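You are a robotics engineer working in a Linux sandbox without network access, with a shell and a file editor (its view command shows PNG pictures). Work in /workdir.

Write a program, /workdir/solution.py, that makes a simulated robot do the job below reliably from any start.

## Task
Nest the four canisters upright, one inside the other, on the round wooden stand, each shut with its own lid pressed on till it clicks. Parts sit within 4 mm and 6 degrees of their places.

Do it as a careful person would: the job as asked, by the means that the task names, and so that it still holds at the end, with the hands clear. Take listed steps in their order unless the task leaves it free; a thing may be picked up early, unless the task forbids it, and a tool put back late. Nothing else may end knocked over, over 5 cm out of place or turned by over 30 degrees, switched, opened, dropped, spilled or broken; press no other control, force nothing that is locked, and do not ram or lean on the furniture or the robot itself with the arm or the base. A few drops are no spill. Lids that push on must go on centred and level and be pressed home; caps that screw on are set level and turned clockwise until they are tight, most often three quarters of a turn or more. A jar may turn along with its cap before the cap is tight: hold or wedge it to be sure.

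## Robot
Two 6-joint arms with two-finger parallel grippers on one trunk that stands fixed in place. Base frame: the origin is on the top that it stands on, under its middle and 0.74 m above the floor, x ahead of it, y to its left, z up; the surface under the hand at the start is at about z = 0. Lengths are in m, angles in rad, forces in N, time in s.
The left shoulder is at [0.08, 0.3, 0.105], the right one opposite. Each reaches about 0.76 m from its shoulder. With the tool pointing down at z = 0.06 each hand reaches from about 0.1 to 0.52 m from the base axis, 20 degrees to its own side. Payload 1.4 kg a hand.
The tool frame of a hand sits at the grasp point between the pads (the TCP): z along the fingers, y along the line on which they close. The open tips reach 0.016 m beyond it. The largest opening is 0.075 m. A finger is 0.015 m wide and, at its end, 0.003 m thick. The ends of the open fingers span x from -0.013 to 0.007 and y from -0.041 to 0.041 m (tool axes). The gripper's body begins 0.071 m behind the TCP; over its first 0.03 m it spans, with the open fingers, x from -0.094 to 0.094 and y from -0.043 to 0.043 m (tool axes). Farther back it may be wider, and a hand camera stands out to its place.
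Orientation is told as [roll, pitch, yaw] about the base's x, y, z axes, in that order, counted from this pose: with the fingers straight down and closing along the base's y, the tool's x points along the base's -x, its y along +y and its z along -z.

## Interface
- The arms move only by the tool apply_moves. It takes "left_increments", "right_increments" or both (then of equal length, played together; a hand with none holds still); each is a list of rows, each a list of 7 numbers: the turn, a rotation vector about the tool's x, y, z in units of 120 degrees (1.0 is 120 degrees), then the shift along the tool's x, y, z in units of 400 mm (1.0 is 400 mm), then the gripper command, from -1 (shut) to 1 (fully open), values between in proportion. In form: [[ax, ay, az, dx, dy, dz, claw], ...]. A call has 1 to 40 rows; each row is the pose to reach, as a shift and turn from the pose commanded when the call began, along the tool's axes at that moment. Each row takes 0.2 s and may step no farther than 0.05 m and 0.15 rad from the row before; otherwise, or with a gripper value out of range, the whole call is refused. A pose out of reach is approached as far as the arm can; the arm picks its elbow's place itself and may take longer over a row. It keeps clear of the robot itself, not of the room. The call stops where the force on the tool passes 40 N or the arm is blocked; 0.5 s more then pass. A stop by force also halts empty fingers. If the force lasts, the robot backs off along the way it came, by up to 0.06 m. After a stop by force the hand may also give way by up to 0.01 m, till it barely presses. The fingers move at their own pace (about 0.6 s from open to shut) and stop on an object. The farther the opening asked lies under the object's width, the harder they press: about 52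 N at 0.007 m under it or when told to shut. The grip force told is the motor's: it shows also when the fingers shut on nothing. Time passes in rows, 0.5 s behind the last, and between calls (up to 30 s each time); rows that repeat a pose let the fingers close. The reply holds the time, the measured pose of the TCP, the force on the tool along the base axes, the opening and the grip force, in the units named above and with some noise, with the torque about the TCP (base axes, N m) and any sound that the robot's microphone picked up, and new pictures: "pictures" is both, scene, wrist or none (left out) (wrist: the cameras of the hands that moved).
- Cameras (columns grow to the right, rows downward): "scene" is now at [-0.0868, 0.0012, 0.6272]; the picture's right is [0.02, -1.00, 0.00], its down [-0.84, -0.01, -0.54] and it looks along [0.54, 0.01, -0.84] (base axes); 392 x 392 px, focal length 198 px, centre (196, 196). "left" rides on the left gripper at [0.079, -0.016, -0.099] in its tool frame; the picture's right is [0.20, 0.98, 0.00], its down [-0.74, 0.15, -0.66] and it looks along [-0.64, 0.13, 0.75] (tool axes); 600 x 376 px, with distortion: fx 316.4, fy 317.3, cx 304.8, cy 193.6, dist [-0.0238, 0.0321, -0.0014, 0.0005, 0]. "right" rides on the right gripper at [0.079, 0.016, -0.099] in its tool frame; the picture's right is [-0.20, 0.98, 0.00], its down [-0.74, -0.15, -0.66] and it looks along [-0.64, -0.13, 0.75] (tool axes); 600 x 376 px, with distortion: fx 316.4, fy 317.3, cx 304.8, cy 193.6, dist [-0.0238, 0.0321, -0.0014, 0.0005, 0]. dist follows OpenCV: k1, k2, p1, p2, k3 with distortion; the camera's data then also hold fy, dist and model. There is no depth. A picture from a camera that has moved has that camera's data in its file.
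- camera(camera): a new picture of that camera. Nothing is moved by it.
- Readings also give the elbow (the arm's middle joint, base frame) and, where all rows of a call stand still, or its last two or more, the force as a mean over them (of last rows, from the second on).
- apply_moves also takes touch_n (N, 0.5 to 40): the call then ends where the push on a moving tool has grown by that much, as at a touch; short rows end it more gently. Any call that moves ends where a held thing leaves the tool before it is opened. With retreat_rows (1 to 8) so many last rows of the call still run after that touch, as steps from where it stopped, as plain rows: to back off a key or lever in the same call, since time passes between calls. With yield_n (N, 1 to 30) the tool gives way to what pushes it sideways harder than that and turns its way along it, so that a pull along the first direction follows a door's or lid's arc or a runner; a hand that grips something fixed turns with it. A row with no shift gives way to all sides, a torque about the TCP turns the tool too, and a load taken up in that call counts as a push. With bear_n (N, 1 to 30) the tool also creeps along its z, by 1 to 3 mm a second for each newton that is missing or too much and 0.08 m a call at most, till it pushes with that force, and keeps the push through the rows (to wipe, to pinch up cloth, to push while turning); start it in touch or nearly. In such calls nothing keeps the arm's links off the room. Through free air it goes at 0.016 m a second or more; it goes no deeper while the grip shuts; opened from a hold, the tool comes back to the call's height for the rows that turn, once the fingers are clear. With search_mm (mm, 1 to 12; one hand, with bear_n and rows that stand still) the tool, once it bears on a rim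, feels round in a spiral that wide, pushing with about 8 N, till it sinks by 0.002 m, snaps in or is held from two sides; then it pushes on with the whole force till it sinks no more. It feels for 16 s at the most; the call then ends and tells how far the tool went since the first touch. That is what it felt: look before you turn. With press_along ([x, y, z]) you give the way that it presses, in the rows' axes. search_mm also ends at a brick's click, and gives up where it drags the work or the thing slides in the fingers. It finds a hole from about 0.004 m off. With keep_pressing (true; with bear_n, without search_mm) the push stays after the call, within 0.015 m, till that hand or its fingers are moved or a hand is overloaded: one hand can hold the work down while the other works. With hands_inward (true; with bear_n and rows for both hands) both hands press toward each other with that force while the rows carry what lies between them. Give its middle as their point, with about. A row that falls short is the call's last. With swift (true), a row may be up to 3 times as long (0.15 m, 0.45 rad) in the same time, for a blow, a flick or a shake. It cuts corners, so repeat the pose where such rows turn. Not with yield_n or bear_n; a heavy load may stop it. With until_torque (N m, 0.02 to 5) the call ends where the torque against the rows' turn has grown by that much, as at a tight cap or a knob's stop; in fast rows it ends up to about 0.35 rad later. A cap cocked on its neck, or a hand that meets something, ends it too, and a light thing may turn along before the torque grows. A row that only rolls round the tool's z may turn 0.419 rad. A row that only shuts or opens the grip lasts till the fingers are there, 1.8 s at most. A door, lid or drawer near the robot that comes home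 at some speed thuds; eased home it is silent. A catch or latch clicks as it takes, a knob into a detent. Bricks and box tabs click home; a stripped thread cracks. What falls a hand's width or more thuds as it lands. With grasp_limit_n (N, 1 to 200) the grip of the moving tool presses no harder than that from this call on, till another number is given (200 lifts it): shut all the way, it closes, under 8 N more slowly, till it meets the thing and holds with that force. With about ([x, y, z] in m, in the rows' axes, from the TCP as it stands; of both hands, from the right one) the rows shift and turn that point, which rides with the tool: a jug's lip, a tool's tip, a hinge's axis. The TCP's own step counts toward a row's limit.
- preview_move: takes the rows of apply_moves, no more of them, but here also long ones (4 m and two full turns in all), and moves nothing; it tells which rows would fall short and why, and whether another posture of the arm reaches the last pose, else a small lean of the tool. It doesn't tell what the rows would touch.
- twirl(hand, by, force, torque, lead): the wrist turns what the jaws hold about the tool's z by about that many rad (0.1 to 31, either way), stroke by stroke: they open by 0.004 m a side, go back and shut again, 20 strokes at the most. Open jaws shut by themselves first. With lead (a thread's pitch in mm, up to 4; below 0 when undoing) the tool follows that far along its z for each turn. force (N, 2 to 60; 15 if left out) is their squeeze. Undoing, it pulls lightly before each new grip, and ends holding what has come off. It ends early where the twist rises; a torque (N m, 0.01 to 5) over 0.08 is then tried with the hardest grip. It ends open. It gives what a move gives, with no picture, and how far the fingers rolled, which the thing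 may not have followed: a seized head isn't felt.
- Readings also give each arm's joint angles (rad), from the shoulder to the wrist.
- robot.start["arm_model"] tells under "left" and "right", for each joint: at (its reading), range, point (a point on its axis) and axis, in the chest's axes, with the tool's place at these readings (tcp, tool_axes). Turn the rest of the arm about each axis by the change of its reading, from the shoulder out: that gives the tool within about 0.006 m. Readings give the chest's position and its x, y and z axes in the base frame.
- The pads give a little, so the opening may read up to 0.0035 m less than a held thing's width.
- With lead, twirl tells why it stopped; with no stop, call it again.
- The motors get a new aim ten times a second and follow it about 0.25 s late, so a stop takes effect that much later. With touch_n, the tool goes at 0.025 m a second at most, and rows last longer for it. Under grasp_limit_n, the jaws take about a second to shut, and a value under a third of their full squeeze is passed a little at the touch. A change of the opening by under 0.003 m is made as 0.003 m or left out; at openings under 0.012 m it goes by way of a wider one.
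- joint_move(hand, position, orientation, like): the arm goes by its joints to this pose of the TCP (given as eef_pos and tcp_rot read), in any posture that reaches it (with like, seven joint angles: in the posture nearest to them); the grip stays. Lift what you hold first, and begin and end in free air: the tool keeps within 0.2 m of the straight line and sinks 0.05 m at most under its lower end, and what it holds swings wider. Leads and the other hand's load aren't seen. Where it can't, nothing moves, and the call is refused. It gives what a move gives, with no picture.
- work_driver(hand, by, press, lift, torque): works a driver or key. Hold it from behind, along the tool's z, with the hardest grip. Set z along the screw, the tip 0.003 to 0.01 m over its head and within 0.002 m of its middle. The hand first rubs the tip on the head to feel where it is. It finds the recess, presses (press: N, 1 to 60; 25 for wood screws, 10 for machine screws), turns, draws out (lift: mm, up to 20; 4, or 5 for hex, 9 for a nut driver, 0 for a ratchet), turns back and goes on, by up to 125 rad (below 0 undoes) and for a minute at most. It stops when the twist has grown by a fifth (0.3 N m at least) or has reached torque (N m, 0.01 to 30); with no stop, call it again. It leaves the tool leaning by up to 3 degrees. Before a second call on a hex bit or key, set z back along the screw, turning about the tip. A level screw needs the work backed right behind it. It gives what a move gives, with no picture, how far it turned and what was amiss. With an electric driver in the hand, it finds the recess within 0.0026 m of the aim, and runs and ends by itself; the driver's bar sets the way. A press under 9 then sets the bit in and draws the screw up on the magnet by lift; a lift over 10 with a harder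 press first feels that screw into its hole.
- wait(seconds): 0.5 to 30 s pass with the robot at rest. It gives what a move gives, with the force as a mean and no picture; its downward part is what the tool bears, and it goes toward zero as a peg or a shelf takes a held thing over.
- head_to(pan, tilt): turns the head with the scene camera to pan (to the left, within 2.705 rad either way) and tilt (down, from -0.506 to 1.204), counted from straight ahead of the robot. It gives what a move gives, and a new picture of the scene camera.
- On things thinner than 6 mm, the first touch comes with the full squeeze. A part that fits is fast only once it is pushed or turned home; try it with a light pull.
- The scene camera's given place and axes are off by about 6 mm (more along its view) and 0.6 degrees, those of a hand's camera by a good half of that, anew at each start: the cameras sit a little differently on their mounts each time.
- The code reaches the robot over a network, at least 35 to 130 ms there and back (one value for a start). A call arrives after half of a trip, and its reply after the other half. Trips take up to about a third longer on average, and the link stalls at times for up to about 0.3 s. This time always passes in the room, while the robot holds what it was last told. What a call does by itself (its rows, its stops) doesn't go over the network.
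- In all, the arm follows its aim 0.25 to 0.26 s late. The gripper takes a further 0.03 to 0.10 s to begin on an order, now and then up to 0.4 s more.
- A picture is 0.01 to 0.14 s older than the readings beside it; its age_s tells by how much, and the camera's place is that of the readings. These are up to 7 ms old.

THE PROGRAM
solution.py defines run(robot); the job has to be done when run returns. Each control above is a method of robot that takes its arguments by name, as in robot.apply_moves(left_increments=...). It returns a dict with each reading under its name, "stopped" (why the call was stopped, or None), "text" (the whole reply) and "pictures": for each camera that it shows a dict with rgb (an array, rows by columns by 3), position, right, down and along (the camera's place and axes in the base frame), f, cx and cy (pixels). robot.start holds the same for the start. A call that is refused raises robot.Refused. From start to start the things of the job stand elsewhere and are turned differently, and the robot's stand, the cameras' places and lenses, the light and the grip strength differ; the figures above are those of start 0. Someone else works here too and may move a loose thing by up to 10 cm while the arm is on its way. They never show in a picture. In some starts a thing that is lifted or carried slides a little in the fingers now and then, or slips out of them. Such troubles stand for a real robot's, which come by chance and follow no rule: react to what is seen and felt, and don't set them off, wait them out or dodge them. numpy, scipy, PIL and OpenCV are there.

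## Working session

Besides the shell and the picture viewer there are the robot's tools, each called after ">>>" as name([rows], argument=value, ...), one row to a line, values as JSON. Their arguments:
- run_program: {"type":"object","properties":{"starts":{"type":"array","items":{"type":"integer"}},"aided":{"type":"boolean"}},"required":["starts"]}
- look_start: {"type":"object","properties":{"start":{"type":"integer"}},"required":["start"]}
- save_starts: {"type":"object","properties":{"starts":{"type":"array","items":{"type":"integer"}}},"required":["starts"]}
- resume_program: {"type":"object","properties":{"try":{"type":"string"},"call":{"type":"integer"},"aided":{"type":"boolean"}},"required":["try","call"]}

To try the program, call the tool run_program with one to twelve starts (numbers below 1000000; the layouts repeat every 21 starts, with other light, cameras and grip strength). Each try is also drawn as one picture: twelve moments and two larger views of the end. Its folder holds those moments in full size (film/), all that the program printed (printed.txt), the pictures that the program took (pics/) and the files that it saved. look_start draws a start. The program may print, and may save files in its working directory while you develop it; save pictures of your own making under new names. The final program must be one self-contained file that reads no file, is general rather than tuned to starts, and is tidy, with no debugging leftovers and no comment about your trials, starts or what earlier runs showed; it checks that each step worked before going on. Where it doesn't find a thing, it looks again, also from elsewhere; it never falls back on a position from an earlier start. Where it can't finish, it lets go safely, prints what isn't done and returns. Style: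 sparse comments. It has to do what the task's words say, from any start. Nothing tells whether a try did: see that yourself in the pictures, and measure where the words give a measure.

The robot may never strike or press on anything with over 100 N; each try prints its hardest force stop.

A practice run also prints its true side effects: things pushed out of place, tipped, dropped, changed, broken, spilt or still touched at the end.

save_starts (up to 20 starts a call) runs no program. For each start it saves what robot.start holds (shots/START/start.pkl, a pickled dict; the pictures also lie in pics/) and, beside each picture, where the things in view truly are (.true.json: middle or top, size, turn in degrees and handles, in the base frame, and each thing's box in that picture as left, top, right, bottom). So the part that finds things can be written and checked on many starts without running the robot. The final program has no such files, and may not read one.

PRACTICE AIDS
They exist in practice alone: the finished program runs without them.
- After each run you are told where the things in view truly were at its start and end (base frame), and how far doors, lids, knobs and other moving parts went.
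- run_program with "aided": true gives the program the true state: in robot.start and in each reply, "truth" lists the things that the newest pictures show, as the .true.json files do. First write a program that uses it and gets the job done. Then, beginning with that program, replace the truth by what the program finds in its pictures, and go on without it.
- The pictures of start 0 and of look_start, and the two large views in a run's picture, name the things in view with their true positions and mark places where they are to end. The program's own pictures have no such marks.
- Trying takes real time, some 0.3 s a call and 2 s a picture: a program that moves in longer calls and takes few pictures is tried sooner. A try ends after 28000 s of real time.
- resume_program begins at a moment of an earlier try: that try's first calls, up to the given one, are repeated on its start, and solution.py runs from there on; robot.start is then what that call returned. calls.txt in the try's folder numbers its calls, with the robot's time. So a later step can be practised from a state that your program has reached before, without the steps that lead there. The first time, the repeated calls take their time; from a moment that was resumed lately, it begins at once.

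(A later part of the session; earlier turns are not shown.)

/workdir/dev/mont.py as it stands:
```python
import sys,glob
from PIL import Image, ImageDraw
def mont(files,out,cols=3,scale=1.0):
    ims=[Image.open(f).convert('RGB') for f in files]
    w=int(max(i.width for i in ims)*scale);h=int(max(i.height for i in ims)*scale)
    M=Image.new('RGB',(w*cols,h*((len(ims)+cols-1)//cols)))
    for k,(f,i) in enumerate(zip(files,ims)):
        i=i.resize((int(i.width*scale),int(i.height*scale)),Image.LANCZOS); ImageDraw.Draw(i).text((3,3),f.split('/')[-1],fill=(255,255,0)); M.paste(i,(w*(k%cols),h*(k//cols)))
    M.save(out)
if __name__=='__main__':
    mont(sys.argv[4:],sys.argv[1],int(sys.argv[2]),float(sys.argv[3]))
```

```bash
cd /workdir; ls; ls dev runs; cat dev/xl.py; cat dev/geo.py; cat dev/kin.py
```

```text
dev
pics
runs
shots
solution.py
start0
dev:
__pycache__
a.png
b.png
ba0.pkl
ba17.pkl
ba3.pkl
crop.py
fit.py
fit0.pkl
fit17.pkl
fit3.pkl
geo.py
kin.py
kin0.py
list.py
list.txt
list2.py
m0.png
m1.png
m2.png
m3.png
mont.py
t1.py
t2.py
t3.py
t4.py
t5.py
t6.py
t7.py
w0.png
w1.png
w2.png
w3.png
w4.png
xl.py

runs:
002_start1
004_start0
005_start0
006_start0
007_start0
007_start17
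007_start3
import numpy as np, pickle
from scipy.spatial.transform import Rotation as Ro
np.set_printoptions(precision=4,suppress=True,linewidth=200)
DOWN=np.diag([-1.,1,-1])
BASE={'left':np.array([.06,.3]),'right':np.array([.06,-.3])}
def pose(r,h): return np.array(r[h+'_eef_pos']),Ro.from_euler('xyz',r[h+'_tcp_rot']).as_matrix()@DOWN
def ori(yaw,pitch,roll=0): return Ro.from_euler('xyz',[0,-pitch,yaw]).as_matrix()@DOWN@Ro.from_rotvec([0,0,roll]).as_matrix()
def az(h,p): d=np.array(p[:2])-BASE[h]; return np.arctan2(d[1],d[0])
class X:
    def __init__(s,robot):
        s.robot=robot;s.log=[robot.start];s.r=robot.start;s.cmd={};s.g={'left':1,'right':1};s.T={};s.upd(robot.start)
    def upd(s,r):
        for t in r.get('truth',[]): s.T[t['name'].split()[0]]=t
    def c(s,n): return np.array(s.T[n]['centre'])
    def show(s,*ns): print('    ',*[(n,s.T[n]['centre'],s.T[n]['tilt'],s.T[n]['foot_top_z']) for n in ns])
    def rec(s,r):
        s.log.append(r);s.upd(r)
        if 'time_s' in r: s.r=r
        else: r.update({k:v for k,v in s.r.items() if k not in r})
        return r
    def jm(s,h,p,R):
        s.rec(s.robot.joint_move(hand=h,position=list(map(float,p)),orientation=list(Ro.from_matrix(R@DOWN).as_euler('xyz'))));s.cmd[h]=(np.array(p,float),R)
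    def rows(s,h,p,R,g,step):
        p0,R0=s.cmd[h]; d=R0.T@(p-p0); w=Ro.from_matrix(R0.T@R).as_rotvec()
        n=int(max(1,np.ceil(np.linalg.norm(d)/step),np.ceil(np.linalg.norm(w)/.12)))
        return [list(w*k/n/(2*np.pi/3))+list(d*k/n/.4)+[g] for k in range(1,n+1)]
    def go(s,h,p,R=None,g=None,pic=None,step=.025,hold=0,say=True,**kw):
        p=np.array(p,float);R=s.cmd[h][1] if R is None else R
        if g is not None: s.g[h]=g
        rows=s.rows(h,p,R,s.g[h],step);rows+=[rows[-1]]*hold
        if pic: kw['pictures']=pic
        r=s.rec(s.robot.apply_moves(**{h+'_increments':rows},**kw)); s.cmd[h]=(p,R)
        pm,Rm=pose(r,h)
        if say: print('GO',len(s.log)-1,h,p,'err',np.round((pm-p)*1e3,1),np.round(np.degrees(Ro.from_matrix(Rm@R.T).as_rotvec()),1),r['stopped'],'F',r[h+'_contact_force'],r[h+'_torque'],'w',r[h+'_gripper_width'],r[h+'_grip_force'],'t',r['time_s'],{k:v for k,v in r.items() if not k.startswith(('left','right','chest','head','text','time_s','truth','pictures','stopped'))})
        return r
    def rel(s,h,d,**kw): return s.go(h,s.cmd[h][0]+np.array(d),**kw)
    def to(s,h,p,pitch,roll=0,**kw): return s.go(h,p,ori(az(h,p),pitch,roll),**kw)
    def cam(s,c): return s.rec(s.robot.camera(camera=c))
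    def save(s): pickle.dump(s.log,open('log.pkl','wb'))
import numpy as np,cv2,pickle,json
from scipy.spatial.transform import Rotation as Ro
np.set_printoptions(precision=4,suppress=True,linewidth=200)
DOWN=np.diag([-1.,1,-1])
def pose(r,h): return np.array(r[h+'_eef_pos']),Ro.from_euler('xyz',r[h+'_tcp_rot']).as_matrix()@DOWN
def camR(c):
    R=np.array([c['right'],c['down'],c['along']]).T
    u,s,v=np.linalg.svd(R);return u@v
def proj(c,P,p=None,R=None):
    p=np.array(c['position']) if p is None else p; R=camR(c) if R is None else R
    X=(np.atleast_2d(P)-p)@R; z=np.maximum(X[:,2],1e-3); x=X[:,0]/z;y=X[:,1]/z
    k1,k2,p1,p2,k3=c.get('dist',np.zeros(5)); r2=np.minimum(x*x+y*y,4); k=1+k1*r2+k2*r2*r2
    return np.c_[c['f']*(x*k+2*p1*x*y+p2*(r2+2*x*x))+c['cx'],c.get('fy',c['f'])*(y*k+p1*(r2+2*y*y)+2*p2*x*y)+c['cy']]
def circ(xy,r,z,n=90):
    a=np.arange(n)*2*np.pi/n; return np.c_[xy[0]+r*np.cos(a),xy[1]+r*np.sin(a),np.full(n,z)]
def rings(t):
    r=t['size'][0]/2; z0,z1=t['foot_top_z']
    if 'lid' in t['name']: return [(r,z0),(r,z0+.012),(.011,z1-.002)]
    if 'stand' in t['name']: return [(r,z0),(r,z1),(.08,z1)]
    return [(r,z0),(r,z1)]
def overlay(c,truth,p=None,R=None,s=1):
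    im=cv2.resize(c['rgb'][:,:,::-1].copy(),None,fx=s,fy=s,interpolation=cv2.INTER_CUBIC)
    for t in truth:
        for r,z in rings(t):
            for u in proj(c,circ(t['centre'],r,z),p,R)*s:
                if abs(u).max()<5000: cv2.circle(im,(int(u[0]),int(u[1])),0 if s==1 else 1,(255,255,0),-1)
    return im
import numpy as np
from scipy.spatial.transform import Rotation as Ro
def rotv(w): return Ro.from_rotvec(w).as_matrix()
def logr(R): return Ro.from_matrix(R).as_rotvec()
PT=np.array([[.06,.3,.064],[.08,.3,.105],[.08,.3,.369],[.325,.3,.429],[.3645,.3,.355],[.325,.3,.3198]]);AX=np.array([[0,0,-1.],[0,1,0],[0,1,0],[0,1,0],[1,0,0],[0,0,1]]);Q0=np.array([0,0,1,1,1,0])*np.pi/2
TCP=np.array([.281,.3,.1888])
def fk(h,q):
    s=np.array([1,1 if h=='left' else -1,1.]);R=np.eye(3);p=np.zeros(3);O=[];A=[]
    for i in range(6):
        P=PT[i]*s;a=AX[i]*s*s[1];O.append(R@P+p);A.append(R@a)
        Ri=rotv(a*(q[i]-Q0[i]));p=p+R@(P-Ri@P);R=R@Ri
    t=R@(TCP*s)+p;O=np.array(O);A=np.array(A)
    return t,R@np.diag([-1.,1,-1]),np.r_[np.cross(A,t-O).T,A.T],O
def ik(h,p,R,q):
    q=np.array(q,float)
    for _ in range(20):
        t,T,J,_=fk(h,q);e=np.r_[p-t,logr(R@T.T)]
        q+=np.linalg.solve(J.T@J+1e-8*np.eye(6),J.T@e)
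        if abs(e).max()<1e-7: break
    return q
def jq(r,h): return np.delete(r[h+'_joint angles'],2)
```

```bash
cd /workdir; cat dev/fit.py; cat dev/t5.py; cat solution.py
```

```text
import numpy as np,cv2,pickle
from scipy.spatial.transform import Rotation as Ro
from geo import *
MM=1e-3
G=dict(wall=2.,floor=4.,skirt=12.,knob_r=12.,knob_z=26.,rec_r=80.,rec_z=12.,s1=.8,s2=.62)
def shape(name,size,g=G):
    R=size[0]/2;H=size[2]
    if 'lid' in name:
        s=g['skirt']*MM;k=g['knob_r']*MM
        return dict(rings=[(R,s,'top'),(R,0,'foot'),(k,g['knob_z']*MM,'knob')],sides=[(R,0,s)],shells=[(R-.3*MM,0,s-.3*MM),(k-MM,s,H-3*MM)],discs=[(0,R-.3*MM,s-.3*MM),(0,k-.3*MM,g['knob_z']*MM-.3*MM)])
    if 'stand' in name:
        r=g['rec_r']*MM;z=g['rec_z']*MM
        return dict(rings=[(R,H,'top'),(R,0,'foot'),(r,H,'rec'),(r,z,'recfloor')],sides=[(R,0,H)],shells=[(R-.3*MM,0,H-.3*MM),(r+.3*MM,0,H-.3*MM)],discs=[(0,R-.3*MM,z-.3*MM)])
    w=g['wall']*MM
    return dict(rings=[(R,H,'top'),(R-w,H,'inner'),(R,0,'foot')],sides=[(R,0,H)],shells=[(R-w/2,0,H-.3*MM)],discs=[(0,R-w/2,1*MM)])
def contour(sh,o,eye,n=72):
    P=[];T=[];K=[]
    for r,z,k in sh['rings']:
        m=n if r>.02 else 24
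        a=np.arange(m)*2*np.pi/m
        P.append(o+np.c_[r*np.cos(a),r*np.sin(a),np.full(m,z)]);T.append(np.c_[-np.sin(a),np.cos(a),0*a]);K+=[k]*m
    d=eye[:2]-o[:2];D=np.hypot(*d)
    for r,z0,z1 in sh['sides']:
        if D<r*1.05: continue
        z=np.linspace(z0,z1,int((z1-z0)/.006)+3)[1:-1]
        for s in(-1,1):
            a=np.arctan2(d[1],d[0])+s*np.arccos(r/D)
            P.append(o+np.c_[0*z+r*np.cos(a),0*z+r*np.sin(a),z]);T.append(np.tile([0,0,1.],(len(z),1)));K+=['side']*len(z)
    return np.vstack(P),np.vstack(T),np.array(K)
def hidden(P,eye,sh,o):
    P=P-o;D=eye-o-P;hid=np.zeros(len(P),bool)
    a=D[:,0]**2+D[:,1]**2+1e-12;b=P[:,0]*D[:,0]+P[:,1]*D[:,1];c=P[:,0]**2+P[:,1]**2
    for r,z0,z1 in sh['shells']:
        q=b*b-a*(c-r*r);s=np.sqrt(np.maximum(q,0))
        for t in((-b-s)/a,(-b+s)/a):
            z=P[:,2]+t*D[:,2];hid|=(q>0)&(t>1e-4)&(t<1)&(z>z0)&(z<z1)
    for r0,r1,z in sh['discs']:
        t=(z-P[:,2])/D[:,2];q=a*t*t+2*b*t+c;hid|=(t>1e-4)&(t<1)&(q<r1*r1)
    return hid
def feat(rgb):
    return cv2.GaussianBlur(np.log(rgb.astype(np.float32)+25),(0,0),.7)
def edges(F,u,n,L):
    s=np.arange(-L-1,L+1.01,.5,dtype=np.float32);t=np.c_[-n[:,1],n[:,0]]
    pr=0
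    for k in(-1.5,0,1.5):
        X=(u+k*t)[:,None,:]+s[None,:,None]*n[:,None,:]-.5
        pr=pr+cv2.remap(F,X[...,0].astype(np.float32),X[...,1].astype(np.float32),cv2.INTER_CUBIC,borderMode=cv2.BORDER_REPLICATE)/3
    g=pr[:,2:]-pr[:,:-2];m=g.mean(2,keepdims=True);g=np.sqrt((m[...,0]**2)+3*((g-m)**2).sum(2))
    a,b,c=g[:,:-2],g[:,1:-1],g[:,2:];pk=(b>=a)&(b>c)&(b>.015)
    pos=s[2:-2]+.25*(a-c)/np.minimum(a-2*b+c,-1e-9)*pk
    return pos,np.where(pk,b,0)
def fingermask(c,h,w):
    m=np.zeros((376,600),np.uint8);d=(0.075-w)/.075*88
    for poly in ([(228+d,125),(245+d,135),(200+1.9*d,376),(40+1.9*d,376),(45+1.9*d,275)],[(385-d,152),(410-d,152),(570-1.9*d,376),(365-1.9*d,376)],[(0,340),(600,340),(600,376),(0,376)],[(310,312),(560,330),(560,376),(310,376)]):
        cv2.fillPoly(m,[np.array(poly,np.int32)],1)
    m=cv2.dilate(m,np.ones((25,25),np.uint8))
    return (m if h=='left' else m[:,::-1])>0
def scene_pts(c,truth,p,R,mask,g=G):
    objs=[(shape(t['name'],t['size'],g),np.array([*t['centre'][:2],t['foot_top_z'][0]])) for t in truth]
    out=[contour(s,o,p) for s,o in objs];I=np.concatenate([np.full(len(a[0]),i) for i,a in enumerate(out)])
    P,T,K=[np.concatenate([a[j] for a in out]) for j in range(3)]
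    u=proj(c,P,p,R);H,W=c['rgb'].shape[:2]
    ok=((P-p)@R[:,2]>.02)&(u[:,0]>4)&(u[:,0]<W-4)&(u[:,1]>4)&(u[:,1]<H-4)
    for s,o in objs: ok&=~hidden(P,p,s,o)
    ok[ok]=~mask[u[ok,1].astype(int),u[ok,0].astype(int)]
    P,T,K,I,u=P[ok],T[ok],K[ok],I[ok],u[ok]
    t=proj(c,P+1e-4*T,p,R)-u;t/=np.linalg.norm(t,axis=1)[:,None]+1e-12
    return P,K,I,u,np.c_[t[:,1],-t[:,0]]
def fitcam(c,truth,mask,p=None,R=None,sig=(8,6,4,3,2,1.5,1,1,.7,.7),g=G):
    F=feat(c['rgb']);p=np.array(c['position']) if p is None else p;R=camR(c) if R is None else R
    p0,R0=p.copy(),R.copy()
    for s in sig:
        P,K,I,u,n=scene_pts(c,truth,p,R,mask,g)
        pos,st=edges(F,u,n,max(3,2.5*s))
        sc=st/(st+.08)*np.exp(-.5*(pos/s)**2);j=sc.argmax(1);ar=np.arange(len(j));d=pos[ar,j];w=sc[ar,j]*np.where(K=='foot',.1,1)
        X=(P-p)@R;a=np.c_[n*c['f']/X[:,2:],-(n*X[:,:2]).sum(1)*c['f']/X[:,2]**2]@R.T
        J=np.c_[-a,np.cross(a,P-p)]
        x0=np.r_[p-p0,Ro.from_matrix(R@R0.T).as_rotvec()];W0=np.diag([1/.01**2]*3+[1/.06**2]*3)*max(s,1)**2
        Hs=J.T@(w[:,None]*J)+W0
        x=np.linalg.solve(Hs,J.T@(w*d)-W0@x0)
        p=p+x[:3];R=Ro.from_rotvec(x[3:]).as_matrix()@R
    return p,R,dict(P=P,K=K,I=I,u=u,n=n,d=d,w=w,sd=np.sqrt(np.diag(np.linalg.inv(Hs))),a=a)
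def boxcam(c,truth,h):
    from scipy.optimize import least_squares
    p0=np.array(c['position']);R0=camR(c);H,W=c['rgb'].shape[:2]
    def f(x):
        p=p0+x[:3];R=Ro.from_rotvec(x[3:]).as_matrix()@R0;e=list(x/np.r_[[.01]*3,[.06]*3])
        return e
def draw(c,o,s=2):
    im=cv2.resize(c['rgb'][:,:,::-1].copy(),None,fx=s,fy=s,interpolation=cv2.INTER_CUBIC)
    for u,w in zip(o['u']*s,o['w']): cv2.circle(im,(int(u[0]),int(u[1])),1,(255,255,0) if w>.05 else (0,0,255),-1)
    return im
from fit import *
from kin import *
import sys
np.set_printoptions(precision=2,suppress=True,linewidth=220)
def basis(h,q,c,mode):
    t,T,J,O=fk(h,q);pc=np.array(c['position']);A=J[3:].T;cols=[];sd=[];nm=[]
    def rot(a,o): return np.r_[np.cross(a,pc-o),a]
    def add(n,v,s): cols.append(v);sd.append(s);nm.append(n)
    for k in range(3): add('bt',np.r_[np.eye(3)[k],0,0,0],.006)
    for k in range(3): add('br',rot(np.eye(3)[k],O[0]*[1,1,0]),.02)
    for k in range(3): add('ct',np.r_[T[:,k],0,0,0],.005)
    for k in range(3): add('cr',rot(T[:,k],pc),.01)
    for k in range(1,6): add('q%d'%k,rot(A[k],O[k]),.03)
    if 'g' in mode:
        for k in range(6): add('g%d'%k,rot(A[k],O[k])*(q[k]-[0,.3,1.5,1.2,1.57,0][k]),.02)
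    if 'f' in mode:
        M=[(O[1]+O[2])/2,(O[2]+O[3])/2,(O[5]+t)/2];m=[1.2,1.,1.1]
        for k,js in((1,(0,1,2)),(2,(1,2)),(3,(2,))): add('f%d'%k,rot(A[k],O[k])*sum(np.cross(M[j]-O[k],[0,0,-9.8*m[j]])@A[k] for j in js),.004)
    if 's' in mode:
        for k in range(4): add('s%d'%k,rot(A[k],O[k])*np.sin(2*q[k]),.005);add('c%d'%k,rot(A[k],O[k])*np.cos(2*q[k]),.005)
    if 'l' in mode:
        for k in(1,2): add('l%d'%k,np.r_[(O[k+1]-O[k]),0,0,0],.01)
        add('tw',rot((O[2]-O[1])/.264,O[1]),.01);add('tw',rot((O[3]-O[2])/.25,O[2]),.01);add('tw',rot(np.cross(A[0],A[1]),O[1]),.01)
    return np.array(cols).T,np.array(sd),nm
def ba(s,mode,resid=(.0002,.0005),g=G,show=False):
    L=pickle.load(open(f'../runs/007_start{s}/log.pkl','rb'));V=pickle.load(open(f'fit{s}.pkl','rb'))
    truth=[dict(t) for t in L[0]['truth']];C0=np.array([t['centre'][:2] for t in truth]);vs=[]
    for i,h,p,R,o in V:
        r=L[i];c=dict(r['pictures'][h]);q=ik(h,*pose(r,h),jq(r,h));B,sd,nm=basis(h,q,c,mode)
        vs.append(dict(i=i,c=c,B=B,p=p,R=R,F=feat(c['rgb']),m=fingermask(c,h,r[h+'_gripper_width']),K0=(c['f'],c['fy'],c['cx'],c['cy']),q=q))
    nb=len(sd);N=nb+18+3;x=np.zeros(N);SD=np.r_[sd,[.0003]*18,[.01,2,2] if 'k' in mode else [1e-9]*3]
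    for it,sg in enumerate((2,3,3,2,2,1.5,1,1,.7,.7,.7)):
        H=np.diag(1/SD**2);b=-x/SD**2;W=np.diag(1/np.repeat(resid,3)**2)
        for k,t in enumerate(truth): t['centre']=list(C0[k]+x[nb+2*k:nb+2*k+2])+[0]
        for v in vs:
            c=v['c'];f,fy,cx,cy=v['K0'];c['f']=f*(1+x[-3]);c['fy']=fy*(1+x[-3]);c['cx']=cx+x[-2];c['cy']=cy+x[-1];p,R=v['p'],v['R']
            P,K,I,u,n=scene_pts(c,truth,p,R,v['m'],g);pos,st=edges(v['F'],u,n,max(3,2.5*sg))
            sc=st/(st+.08)*np.exp(-.5*(pos/sg)**2);j=sc.argmax(1);ar=np.arange(len(j));d=pos[ar,j];w=sc[ar,j]*np.where((K=='foot'),.02,1)*np.where(np.isin(K,['knob','recfloor']),.1,1)
            X=(P-p)@R;a=np.c_[n*c['f']/X[:,2:],-(n*X[:,:2]).sum(1)*c['f']/X[:,2]**2]@R.T
            Jc=np.c_[-a,np.cross(a,P-p)];Jx=np.zeros((len(d),N));Jx[ar,nb+2*I]=a[:,0];Jx[ar,nb+2*I+1]=a[:,1];Jx[:,-3]=(n*(u-[cx,cy])).sum(1);Jx[:,-2:]=n
            e=np.r_[p-c['position'],logr(R@camR(c).T)]-v['B']@x[:nb];Bf=np.c_[v['B'],np.zeros((6,N-nb))]
            Hcc=Jc.T@(w[:,None]*Jc)+W;Hcx=Jc.T@(w[:,None]*Jx)-W@Bf;bc=Jc.T@(w*d)-W@e;iH=np.linalg.inv(Hcc)
            H+=Jx.T@(w[:,None]*Jx)+Bf.T@W@Bf-Hcx.T@iH@Hcx;b+=Jx.T@(w*d)+Bf.T@W@e-Hcx.T@iH@bc
            v.update(iH=iH,Hcx=Hcx,bc=bc,e=e,o=dict(P=P,K=K,I=I,u=u,n=n,d=d,w=w,a=a,sc=sc[ar,j]))
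        dx=np.linalg.solve(H,b);x+=dx
        for v in vs:
            dc=v['iH']@(v['bc']-v['Hcx']@dx);v['p']=v['p']+dc[:3];v['R']=rotv(dc[3:])@v['R']
    E=np.array([v['e'] for v in vs])*1e3
    print(s,mode,'score %.4f'%np.mean(np.concatenate([v['o']['sc'] for v in vs])),'resid rms',E.std(0),'K',x[-3:]*[100,1,1])
    if show: print('  ',' '.join('%s %.1f'%(n,a*1e3) for n,a in zip(nm,x)))
    return vs,truth
if __name__=='__main__':
    for s in (0,3,17):
        for mode in ('','k','f','g','l','s','fgls','fglsk'): ba(s,mode,show=mode in('','f','g','fgls'))
import sys; sys.path.insert(0,'/workdir/dev')
from xl import *
def run(robot):
    x=X(robot)
    try: body(x,robot)
    finally: x.save()
def body(x,robot):
    st=x.c('wooden'); h='left' if st[1]>0 else 'right'; s=1 if h=='left' else -1; o='right' if h=='left' else 'left'
    for k in (h,o):
        p,R=pose(x.r,k); a=az(k,p); x.jm(k,[*(BASE[k]+.3*np.array([np.cos(a),np.sin(a)])),.2],ori(a,.4))
    x.to(o,[*(BASE[o]+[.2,-.15*s]),.2],.4)
    cmds=[]
    def pol(a,r,z,p,roll=0,**kw):
        a*=s; x.go(h,[*(BASE[h]+r*np.array([np.cos(a),np.sin(a)])),z],ori(a,p,roll),**kw); x.r['cmd']=x.cmd[h]
    for a in (.6,.25,-.1,-.45,-.8,-1.1):
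        for r,z,p in ((.2,.165,.05),(.28,.2,.25),(.36,.165,.25),(.24,.17,.45)): pol(a,r,z,p,pic='wrist')
    for roll in (-1,-.5,.5,1): pol(-.3,.27,.165,.1,roll,pic='wrist')
    for d in ((.1,0,0,0),(-.1,0,0,0),(0,.03,0,0),(0,-.03,0,0),(0,0,.025,0),(0,0,-.02,0),(0,0,0,.1),(0,0,0,-.1)):
        b=np.array([-.3,.27,.17,.25]); pol(*(b+d)); pol(*b,pic='wrist')
    for k in range(8): pol(-.3+.003*k,.27,.17,.25)
    for k in range(8): pol(-.3+.003*(7-k),.27,.17,.25)
    for k in range(10): pol(-.3,.27+.001*k,.17,.25)
    for k in range(10): pol(-.3,.27+.001*(9-k),.17,.25)
    for k in range(10): pol(-.3,.27,.17+.001*k,.25)
    for k in range(10): pol(-.3,.27,.17+.001*(9-k),.25)
    for k in range(6): pol(-.3,.27,.17,.25,hold=k)
```

```bash
cd /workdir; head -c 9000 dev/list.txt
```

```text
0 L [0.3962, 0.2957, 0.1154] R [0.3979, -0.2958, 0.1206] [0.016, 0.995] [-0.0868  0.0012  0.6272] 198.1 [-0.0001, 0.0001, 0.1048]
     wooden stand [0.465, -0.042, 0.011] [0.196, 0.196, 0.022] 0
     flour canister [0.174, -0.15, 0.062] [0.156, 0.156, 0.123] 0
     sugar canister [0.195, 0.091, 0.048] [0.124, 0.124, 0.096] 0
     coffee canister [0.243, 0.283, 0.035] [0.092, 0.092, 0.069] 0
     tea canister [0.487, -0.395, 0.021] [0.06, 0.06, 0.042] 0
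     large canister lid [0.485, 0.16, 0.014] [0.164, 0.164, 0.028] 0
     medium canister lid [0.537, -0.239, 0.014] [0.132, 0.132, 0.028] 0
     small canister lid [0.607, -0.439, 0.014] [0.1, 0.1, 0.028] 0
     tiny canister lid [0.458, 0.323, 0.014] [0.068, 0.068, 0.028] 0
1 L [0.1887, 0.628, 0.1127] R [0.397, -0.2959, 0.1208] [0.387, 0.902] [-0.0868  0.0299  0.6342] 179.0 [0.0002, 0.0001, 0.1051]
     wooden stand [0.375, 0.25, 0.011] [0.196, 0.196, 0.022] 0
     flour canister [0.631, 0.381, 0.062] [0.156, 0.156, 0.123] 0
     sugar canister [0.55, -0.002, 0.048] [0.124, 0.124, 0.096] 0
     coffee canister [0.436, -0.195, 0.035] [0.092, 0.092, 0.069] 0
     tea canister [0.496, 0.644, 0.021] [0.06, 0.06, 0.042] 0
     large canister lid [0.332, 0.012, 0.014] [0.164, 0.164, 0.028] 0
     medium canister lid [0.402, 0.466, 0.014] [0.132, 0.132, 0.028] 0
     small canister lid [0.131, 0.531, 0.014] [0.1, 0.1, 0.028] 0
     tiny canister lid [0.259, -0.206, 0.014] [0.068, 0.068, 0.028] 0
2 L [0.3977, 0.296, 0.1159] R [0.1858, -0.5265, 0.123] [-0.265, 0.976] [-0.0882 -0.0195  0.6287] 200.2 [0.0, -0.0, 0.1051]
     wooden stand [0.425, -0.15, 0.011] [0.196, 0.196, 0.022] 0
     flour canister [0.305, -0.407, 0.062] [0.156, 0.156, 0.123] 0
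     sugar canister [0.21, -0.068, 0.048] [0.124, 0.124, 0.096] 0
     coffee canister [0.296, 0.178, 0.035] [0.092, 0.092, 0.069] 0
     tea canister [0.37, -0.591, 0.021] [0.06, 0.06, 0.042] 0
     large canister lid [0.608, 0.06, 0.014] [0.164, 0.164, 0.028] 0
     medium canister lid [0.563, -0.347, 0.014] [0.132, 0.132, 0.028] 0
     small canister lid [0.483, -0.485, 0.014] [0.1, 0.1, 0.028] 0
     tiny canister lid [0.507, 0.284, 0.014] [0.068, 0.068, 0.028] 0
3 L [0.1872, 0.6261, 0.1184] R [0.3973, -0.2963, 0.1208] [0.288, 0.827] [-0.0802  0.0237  0.6403] 159.9 [0.0001, -0.0, 0.1051]
     wooden stand [0.38, 0.248, 0.011] [0.196, 0.196, 0.022] 0
     flour canister [0.474, 0.466, 0.062] [0.156, 0.156, 0.123] 0
     sugar canister [0.618, 0.17, 0.048] [0.124, 0.124, 0.096] 0
     coffee canister [0.44, 0.011, 0.035] [0.092, 0.092, 0.069] 0
     tea canister [0.369, 0.613, 0.021] [0.06, 0.06, 0.042] 0
     large canister lid [0.26, 0.028, 0.014] [0.164, 0.164, 0.028] 0
     medium canister lid [0.286, 0.435, 0.014] [0.132, 0.132, 0.028] 0
     small canister lid [0.214, 0.598, 0.014] [0.1, 0.1, 0.028] 0
     tiny canister lid [0.414, -0.218, 0.014] [0.068, 0.068, 0.028] 0
4 L [0.3971, 0.2954, 0.122] R [0.3973, -0.2963, 0.124] [-0.239, 1.031] [-0.0913 -0.0168  0.6246] 181.9 [-0.0001, -0.0, 0.105]
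     wooden stand [0.404, -0.162, 0.011] [0.196, 0.196, 0.022] 0
     flour canister [0.333, -0.405, 0.062] [0.156, 0.156, 0.123] 0
     sugar canister [0.165, -0.104, 0.048] [0.124, 0.124, 0.096] 0
     coffee canister [0.087, 0.084, 0.035] [0.092, 0.092, 0.069] 0
     tea canister [0.666, -0.404, 0.021] [0.06, 0.06, 0.042] 0
     large canister lid [0.309, 0.038, 0.014] [0.164, 0.164, 0.028] 0
     medium canister lid [0.597, -0.053, 0.014] [0.132, 0.132, 0.028] 0
     small canister lid [0.696, -0.263, 0.014] [0.1, 0.1, 0.028] 0
     tiny canister lid [0.285, 0.221, 0.014] [0.068, 0.068, 0.028] 0
5 L [0.3951, 0.296, 0.1185] R [0.1773, -0.5344, 0.1203] [-0.284, 1.094] [-0.0965 -0.0187  0.6203] 186.6 [-0.0, 0.0001, 0.105]
     wooden stand [0.459, -0.156, 0.011] [0.196, 0.196, 0.022] 0
     flour canister [0.314, -0.404, 0.062] [0.156, 0.156, 0.123] 0
     sugar canister [0.166, -0.075, 0.048] [0.124, 0.124, 0.096] 0
     coffee canister [0.389, 0.183, 0.035] [0.092, 0.092, 0.069] 0
     tea canister [0.396, -0.593, 0.021] [0.06, 0.06, 0.042] 0
     large canister lid [0.678, 0.001, 0.014] [0.164, 0.164, 0.028] 0
     medium canister lid [0.505, -0.335, 0.014] [0.132, 0.132, 0.028] 0
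     small canister lid [0.559, -0.484, 0.014] [0.1, 0.1, 0.028] 0
     tiny canister lid [0.523, 0.171, 0.014] [0.068, 0.068, 0.028] 0
6 L [0.3978, 0.2958, 0.1237] R [0.1882, -0.6282, 0.1189] [-0.372, 1.059] [-0.096  -0.025   0.6227] 149.5 [-0.0001, 0.0001, 0.1051]
     wooden stand [0.375, -0.2, 0.011] [0.196, 0.196, 0.022] 0
     flour canister [0.279, -0.415, 0.062] [0.156, 0.156, 0.123] 0
     sugar canister [0.162, -0.113, 0.048] [0.124, 0.124, 0.096] 0
     coffee canister [0.288, 0.109, 0.035] [0.092, 0.092, 0.069] 0
     tea canister [0.305, -0.642, 0.021] [0.06, 0.06, 0.042] 0
     large canister lid [0.458, 0.003, 0.014] [0.164, 0.164, 0.028] 0
     medium canister lid [0.458, -0.393, 0.014] [0.132, 0.132, 0.028] 0
     small canister lid [0.517, -0.552, 0.014] [0.1, 0.1, 0.028] 0
     tiny canister lid [0.463, 0.183, 0.014] [0.068, 0.068, 0.028] 0
7 L [0.397, 0.2956, 0.1153] R [0.1887, -0.6286, 0.1182] [-0.291, 0.915] [-0.0851 -0.0224  0.6332] 171.8 [-0.0, 0.0001, 0.105]
     wooden stand [0.425, -0.25, 0.011] [0.196, 0.196, 0.022] 0
     flour canister [0.218, -0.404, 0.062] [0.156, 0.156, 0.123] 0
     sugar canister [0.242, -0.145, 0.048] [0.124, 0.124, 0.096] 0
     coffee canister [0.364, 0.207, 0.035] [0.092, 0.092, 0.069] 0
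     tea canister [0.305, -0.649, 0.021] [0.06, 0.06, 0.042] 0
     large canister lid [0.449, -0.003, 0.014] [0.164, 0.164, 0.028] 0
     medium canister lid [0.541, -0.441, 0.014] [0.132, 0.132, 0.028] 0
     small canister lid [0.582, -0.613, 0.014] [0.1, 0.1, 0.028] 0
     tiny canister lid [0.545, 0.163, 0.014] [0.068, 0.068, 0.028] 0
8 L [0.1894, 0.6272, 0.1128] R [0.3975, -0.2961, 0.1205] [0.264, 0.883] [-0.0825  0.0209  0.6358] 166.4 [0.0, -0.0, 0.1051]
     wooden stand [0.372, 0.251, 0.011] [0.196, 0.196, 0.022] 0
     flour canister [0.477, 0.477, 0.062] [0.156, 0.156, 0.123] 0
     sugar canister [0.575, 0.194, 0.048] [0.124, 0.124, 0.096] 0
     coffee canister [0.542, -0.091, 0.035] [0.092, 0.092, 0.069] 0
     tea canister [0.434, 0.633, 0.021] [0.06, 0.06, 0.042] 0
     large canister lid [0.247, 0.03, 0.014] [0.164, 0.164, 0.028] 0
     medium canister lid [0.295, 0.435, 0.014] [0.132, 0.132, 0.028] 0
     small canister lid [0.296, 0.606, 0.014] [0.1, 0.1, 0.028] 0
     tiny canister lid [0.183, -0.145, 0.014] [0.068, 0.068, 0.028] 0
9 L [0.3966, 0.2957, 0.109] R [0.1879, -0.6284, 0.1215] [-0.377, 0.894] [-0.0859 -0.0294  0.6347] 187.2 [-0.0, -0.0001, 0.105]
     wooden stand [0.331, -0.2, 0.011] [0.196, 0.196, 0.022] 0
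     flour canister [0.572, -0.116, 0.062] [0.156, 0.156, 0.123] 0
     sugar canister [0.48, -0.382, 0.048] [0.124, 0.124, 0.096] 0
     coffee canister [0.375, -0.605, 0.035] [0.092, 0.092, 0.069] 0
     tea canister [0.566, 0.056, 0.021] [0.06, 0.06, 0.042] 0
     large canister lid [0.281, -0.424, 0.014] [0.164, 0.164, 0.028] 0
     medium canister lid [0.328, 0.008, 0.014] [0.132, 0.132, 0.028] 0
     small canister lid [0.514, 0.183, 0.014] [0.1, 0.1, 0.028] 0
     tiny canister lid [0.232, -0.601, 0.014] [0.068, 0.068, 0.028] 0
10 L [0.3946, 0.296, 0.1162] R [0.1884, -0.6287, 0.1185] [-0.361, 0.857] [-0.0836 -0.0289  0.6379] 180.2 [-0.0, -0.0001, 0.1052]
     wooden stand [0.425, -0.25, 0.011] [0.196, 0.196, 0.022] 0
     flour canister [0.203, -0.42, 0.062] [0.156, 0.156, 0.123] 0
     sugar canister [0.242, -0.125, 0.048] [0.124, 0.124, 0.096] 0
     coffee canister [0.341, 0.131, 0.035] [0.092, 0.092, 0.069] 0
     tea canister [0.29, -0.576, 0.021] [0.06, 0.06, 0.042] 0
     large canister lid [0.559, -0.025, 0.014] [0.164, 0.164, 0.028] 0
     medium canister lid [0.551, -0.439, 0.014] [0.132, 0.132, 0.028] 0
     small canister lid [0.656, -0.59, 0.014] [0.1, 0.1, 0.028] 0
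     tiny canister lid [0.49, 0.209, 0.014] [0.068, 0.068, 0.028] 0
11 L [0.396, 0.2959, 0.115] R [0.1884, -0.6275, 0.1192] [-0.302, 1.002] [-0.0905 -0.0216  0.6267] 177.0 [-0.0, 0.0, 0.1048]
     wooden stand [0.424, -0.213, 0.011] [0.196, 0.196, 0.022] 0
     flour canister [0.312, -0.459, 0.062] [0.156, 0.156, 0.123] 0
     sugar canister [0.212, -0.166, 0.048] [0.124, 0.124, 0.096] 0
     coffee canister [0.152, 0.002, 0.035] [0.092, 0.092, 0.069] 0
     tea canister [0.741, -0.571, 0.021] [0.06, 0.06, 0.042] 0
     large canister lid [0.354, 0.055, 0.014] [0.164, 0.164, 0.028] 0
     medium canister lid [0.541, -0.408, 0.014] [0.132, 0.132, 0.028] 0
     small canister lid [0.745, -0.333, 0.014] [0.1, 0.1, 0.028] 0
     tiny canister lid [0.088, 0.117, 0.014] [0.068, 0.068, 0.028] 0
12 L [0.3972, 0.2958, 0.115] R [0.3973, -0.296, 0.1203] [-0.461, 1.012] [-0.0956 -0.032   0.6259] 182.0 [0.0, 0.0002, 0.105]
     wooden stand [0.281, -0.272, 0.011] [0.196, 0.196, 0.022] 0
     flour canister [0.567, -0.092, 0.062
```

```bash
cd /workdir; python3 - <<'E'
import re
t=open('dev/list.txt').read().split('\n')
import numpy as np
cur=None;L={}
for l in t:
    if l and l[0].isdigit():
        cur=int(l.split()[0]);L[cur]=[l]
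    elif l.strip(): L[cur].append(l)
for k in range(12,21):
    print(L[k][0][:120])
    print('   ',[ (l.split()[0], re.search(r'\[(.*?)\]',l).group(1).rsplit(',',1)[0]) for l in L[k][1:]])
# is position identical between k and k+21?
for k in (0,1,2,3,4):
    print(k,[re.search(r'\[(.*?)\]',l).group(1) for l in L[k][1:4]],[re.search(r'\[(.*?)\]',l).group(1) for l in L[k+21][1:4]])
E
ls shots/0 shots/0/pics; python3 dev/mont.py dev/m0.png 4 1 $(for i in 0 1 2 3 4 5 6 7 8 9 10 11; do echo shots/$i/pics/000_scene.png; done)
```

```text
12 L [0.3972, 0.2958, 0.115] R [0.3973, -0.296, 0.1203] [-0.461, 1.012] [-0.0956 -0.032   0.6259] 182.0 [0.0, 0.0002, 0.
    [('wooden', '0.281, -0.272'), ('flour', '0.567, -0.092'), ('sugar', '0.582, -0.431'), ('coffee', '0.481, -0.617'), ('tea', '0.448, 0.109'), ('large', '0.223, -0.534'), ('medium', '0.155, -0.055'), ('small', '0.185, 0.135'), ('tiny', '0.173, -0.746')]
13 L [0.1593, 0.541, 0.1237] R [0.3975, -0.2963, 0.1208] [0.382, 0.97] [-0.0905  0.0279  0.6291] 159.8 [0.0001, 0.0001, 
    [('wooden', '0.494, 0.272'), ('flour', '0.281, 0.293'), ('sugar', '0.3, 0.474'), ('coffee', '0.358, 0.69'), ('tea', '0.293, -0.049'), ('large', '0.512, 0.496'), ('medium', '0.47, 0.061'), ('small', '0.163, 0.113'), ('tiny', '0.499, 0.749')]
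14 L [0.3943, 0.2957, 0.1171] R [0.3974, -0.2961, 0.1205] [-0.255, 0.895] [-0.0831 -0.02    0.6348] 146.7 [0.0001, 0.000
    [('wooden', '0.407, -0.159'), ('flour', '0.418, -0.505'), ('sugar', '0.243, -0.307'), ('coffee', '0.168, -0.107'), ('tea', '0.591, -0.56'), ('large', '0.341, 0.085'), ('medium', '0.612, -0.241'), ('small', '0.825, -0.394'), ('tiny', '0.195, 0.181')]
15 L [0.3961, 0.2966, 0.1158] R [0.3967, -0.2959, 0.1206] [-0.325, 1.004] [-0.0912 -0.0232  0.6266] 182.3 [-0.0, -0.0001
    [('wooden', '0.325, -0.2'), ('flour', '0.543, 0.043'), ('sugar', '0.515, -0.189'), ('coffee', '0.178, -0.622'), ('tea', '0.406, 0.267'), ('large', '0.222, -0.445'), ('medium', '0.171, 0.032'), ('small', '0.189, 0.206'), ('tiny', '0.407, -0.445')]
16 L [0.1872, 0.6268, 0.1152] R [0.3975, -0.2954, 0.1208] [0.456, 0.881] [-0.088   0.0353  0.6359] 163.2 [0.0001, 0.0, 0
    [('wooden', '0.375, 0.25'), ('flour', '0.503, 0.477'), ('sugar', '0.668, 0.168'), ('coffee', '0.448, 0.032'), ('tea', '0.538, 0.632'), ('large', '0.263, 0.045'), ('medium', '0.319, 0.47'), ('small', '0.216, 0.697'), ('tiny', '0.212, -0.148')]
17 L [0.3965, 0.2956, 0.115] R [0.1881, -0.6289, 0.1185] [-0.257, 0.902] [-0.0836 -0.0201  0.6343] 166.1 [-0.0001, 0.000
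    [('wooden', '0.375, -0.25'), ('flour', '0.518, 0.015'), ('sugar', '0.587, -0.308'), ('coffee', '0.438, -0.473'), ('tea', '0.429, 0.157'), ('large', '0.299, -0.451'), ('medium', '0.158, -0.158'), ('small', '0.154, 0.06'), ('tiny', '0.416, -0.647')]
18 L [0.3957, 0.2962, 0.1151] R [0.3972, -0.2966, 0.1205] [-0.546, 0.855] [-0.0901 -0.0424  0.6381] 189.2 [-0.0001, -0.0
    [('wooden', '0.4, -0.353'), ('flour', '0.522, -0.143'), ('sugar', '0.647, -0.445'), ('coffee', '0.465, -0.558'), ('tea', '0.461, 0.02'), ('large', '0.264, -0.568'), ('medium', '0.257, -0.158'), ('small', '0.321, 0.005'), ('tiny', '0.235, -0.722')]
19 L [0.3964, 0.2955, 0.1132] R [0.1876, -0.628, 0.1186] [-0.318, 1.031] [-0.0929 -0.0221  0.6245] 148.1 [0.0001, 0.0, 0
    [('wooden', '0.325, -0.2'), ('flour', '0.624, -0.075'), ('sugar', '0.54, -0.267'), ('coffee', '0.417, -0.475'), ('tea', '0.361, 0.243'), ('large', '0.237, -0.417'), ('medium', '0.19, -0.001'), ('small', '0.201, 0.165'), ('tiny', '0.2, -0.639')]
20 L [0.3963, 0.2957, 0.1155] R [0.3969, -0.296, 0.1214] [0.389, 0.942] [-0.0892  0.029   0.6311] 149.5 [0.0002, 0.0001,
    [('wooden', '0.371, 0.264'), ('flour', '0.465, 0.515'), ('sugar', '0.63, 0.122'), ('coffee', '0.471, -0.173'), ('tea', '0.381, 0.66'), ('large', '0.385, 0.042'), ('medium', '0.205, 0.507'), ('small', '0.205, 0.674'), ('tiny', '0.166, -0.105')]
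0 ['0.465, -0.042, 0.011', '0.174, -0.15, 0.062', '0.195, 0.091, 0.048'] ['0.465, -0.042, 0.011', '0.174, -0.15, 0.062', '0.195, 0.091, 0.048']
1 ['0.375, 0.25, 0.011', '0.631, 0.381, 0.062', '0.55, -0.002, 0.048'] ['0.375, 0.25, 0.011', '0.631, 0.381, 0.062', '0.55, -0.002, 0.048']
2 ['0.425, -0.15, 0.011', '0.305, -0.407, 0.062', '0.21, -0.068, 0.048'] ['0.425, -0.15, 0.011', '0.305, -0.407, 0.062', '0.21, -0.068, 0.048']
3 ['0.38, 0.248, 0.011', '0.474, 0.466, 0.062', '0.618, 0.17, 0.048'] ['0.38, 0.248, 0.011', '0.474, 0.466, 0.062', '0.618, 0.17, 0.048']
4 ['0.404, -0.162, 0.011', '0.333, -0.405, 0.062', '0.165, -0.104, 0.048'] ['0.404, -0.162, 0.011', '0.333, -0.405, 0.062', '0.165, -0.104, 0.048']
shots/0:
pics
start.pkl

shots/0/pics:
000_left.json
000_left.png
000_left.true.json
000_right.json
000_right.png
000_right.true.json
000_scene.json
000_scene.png
000_scene.true.json
```

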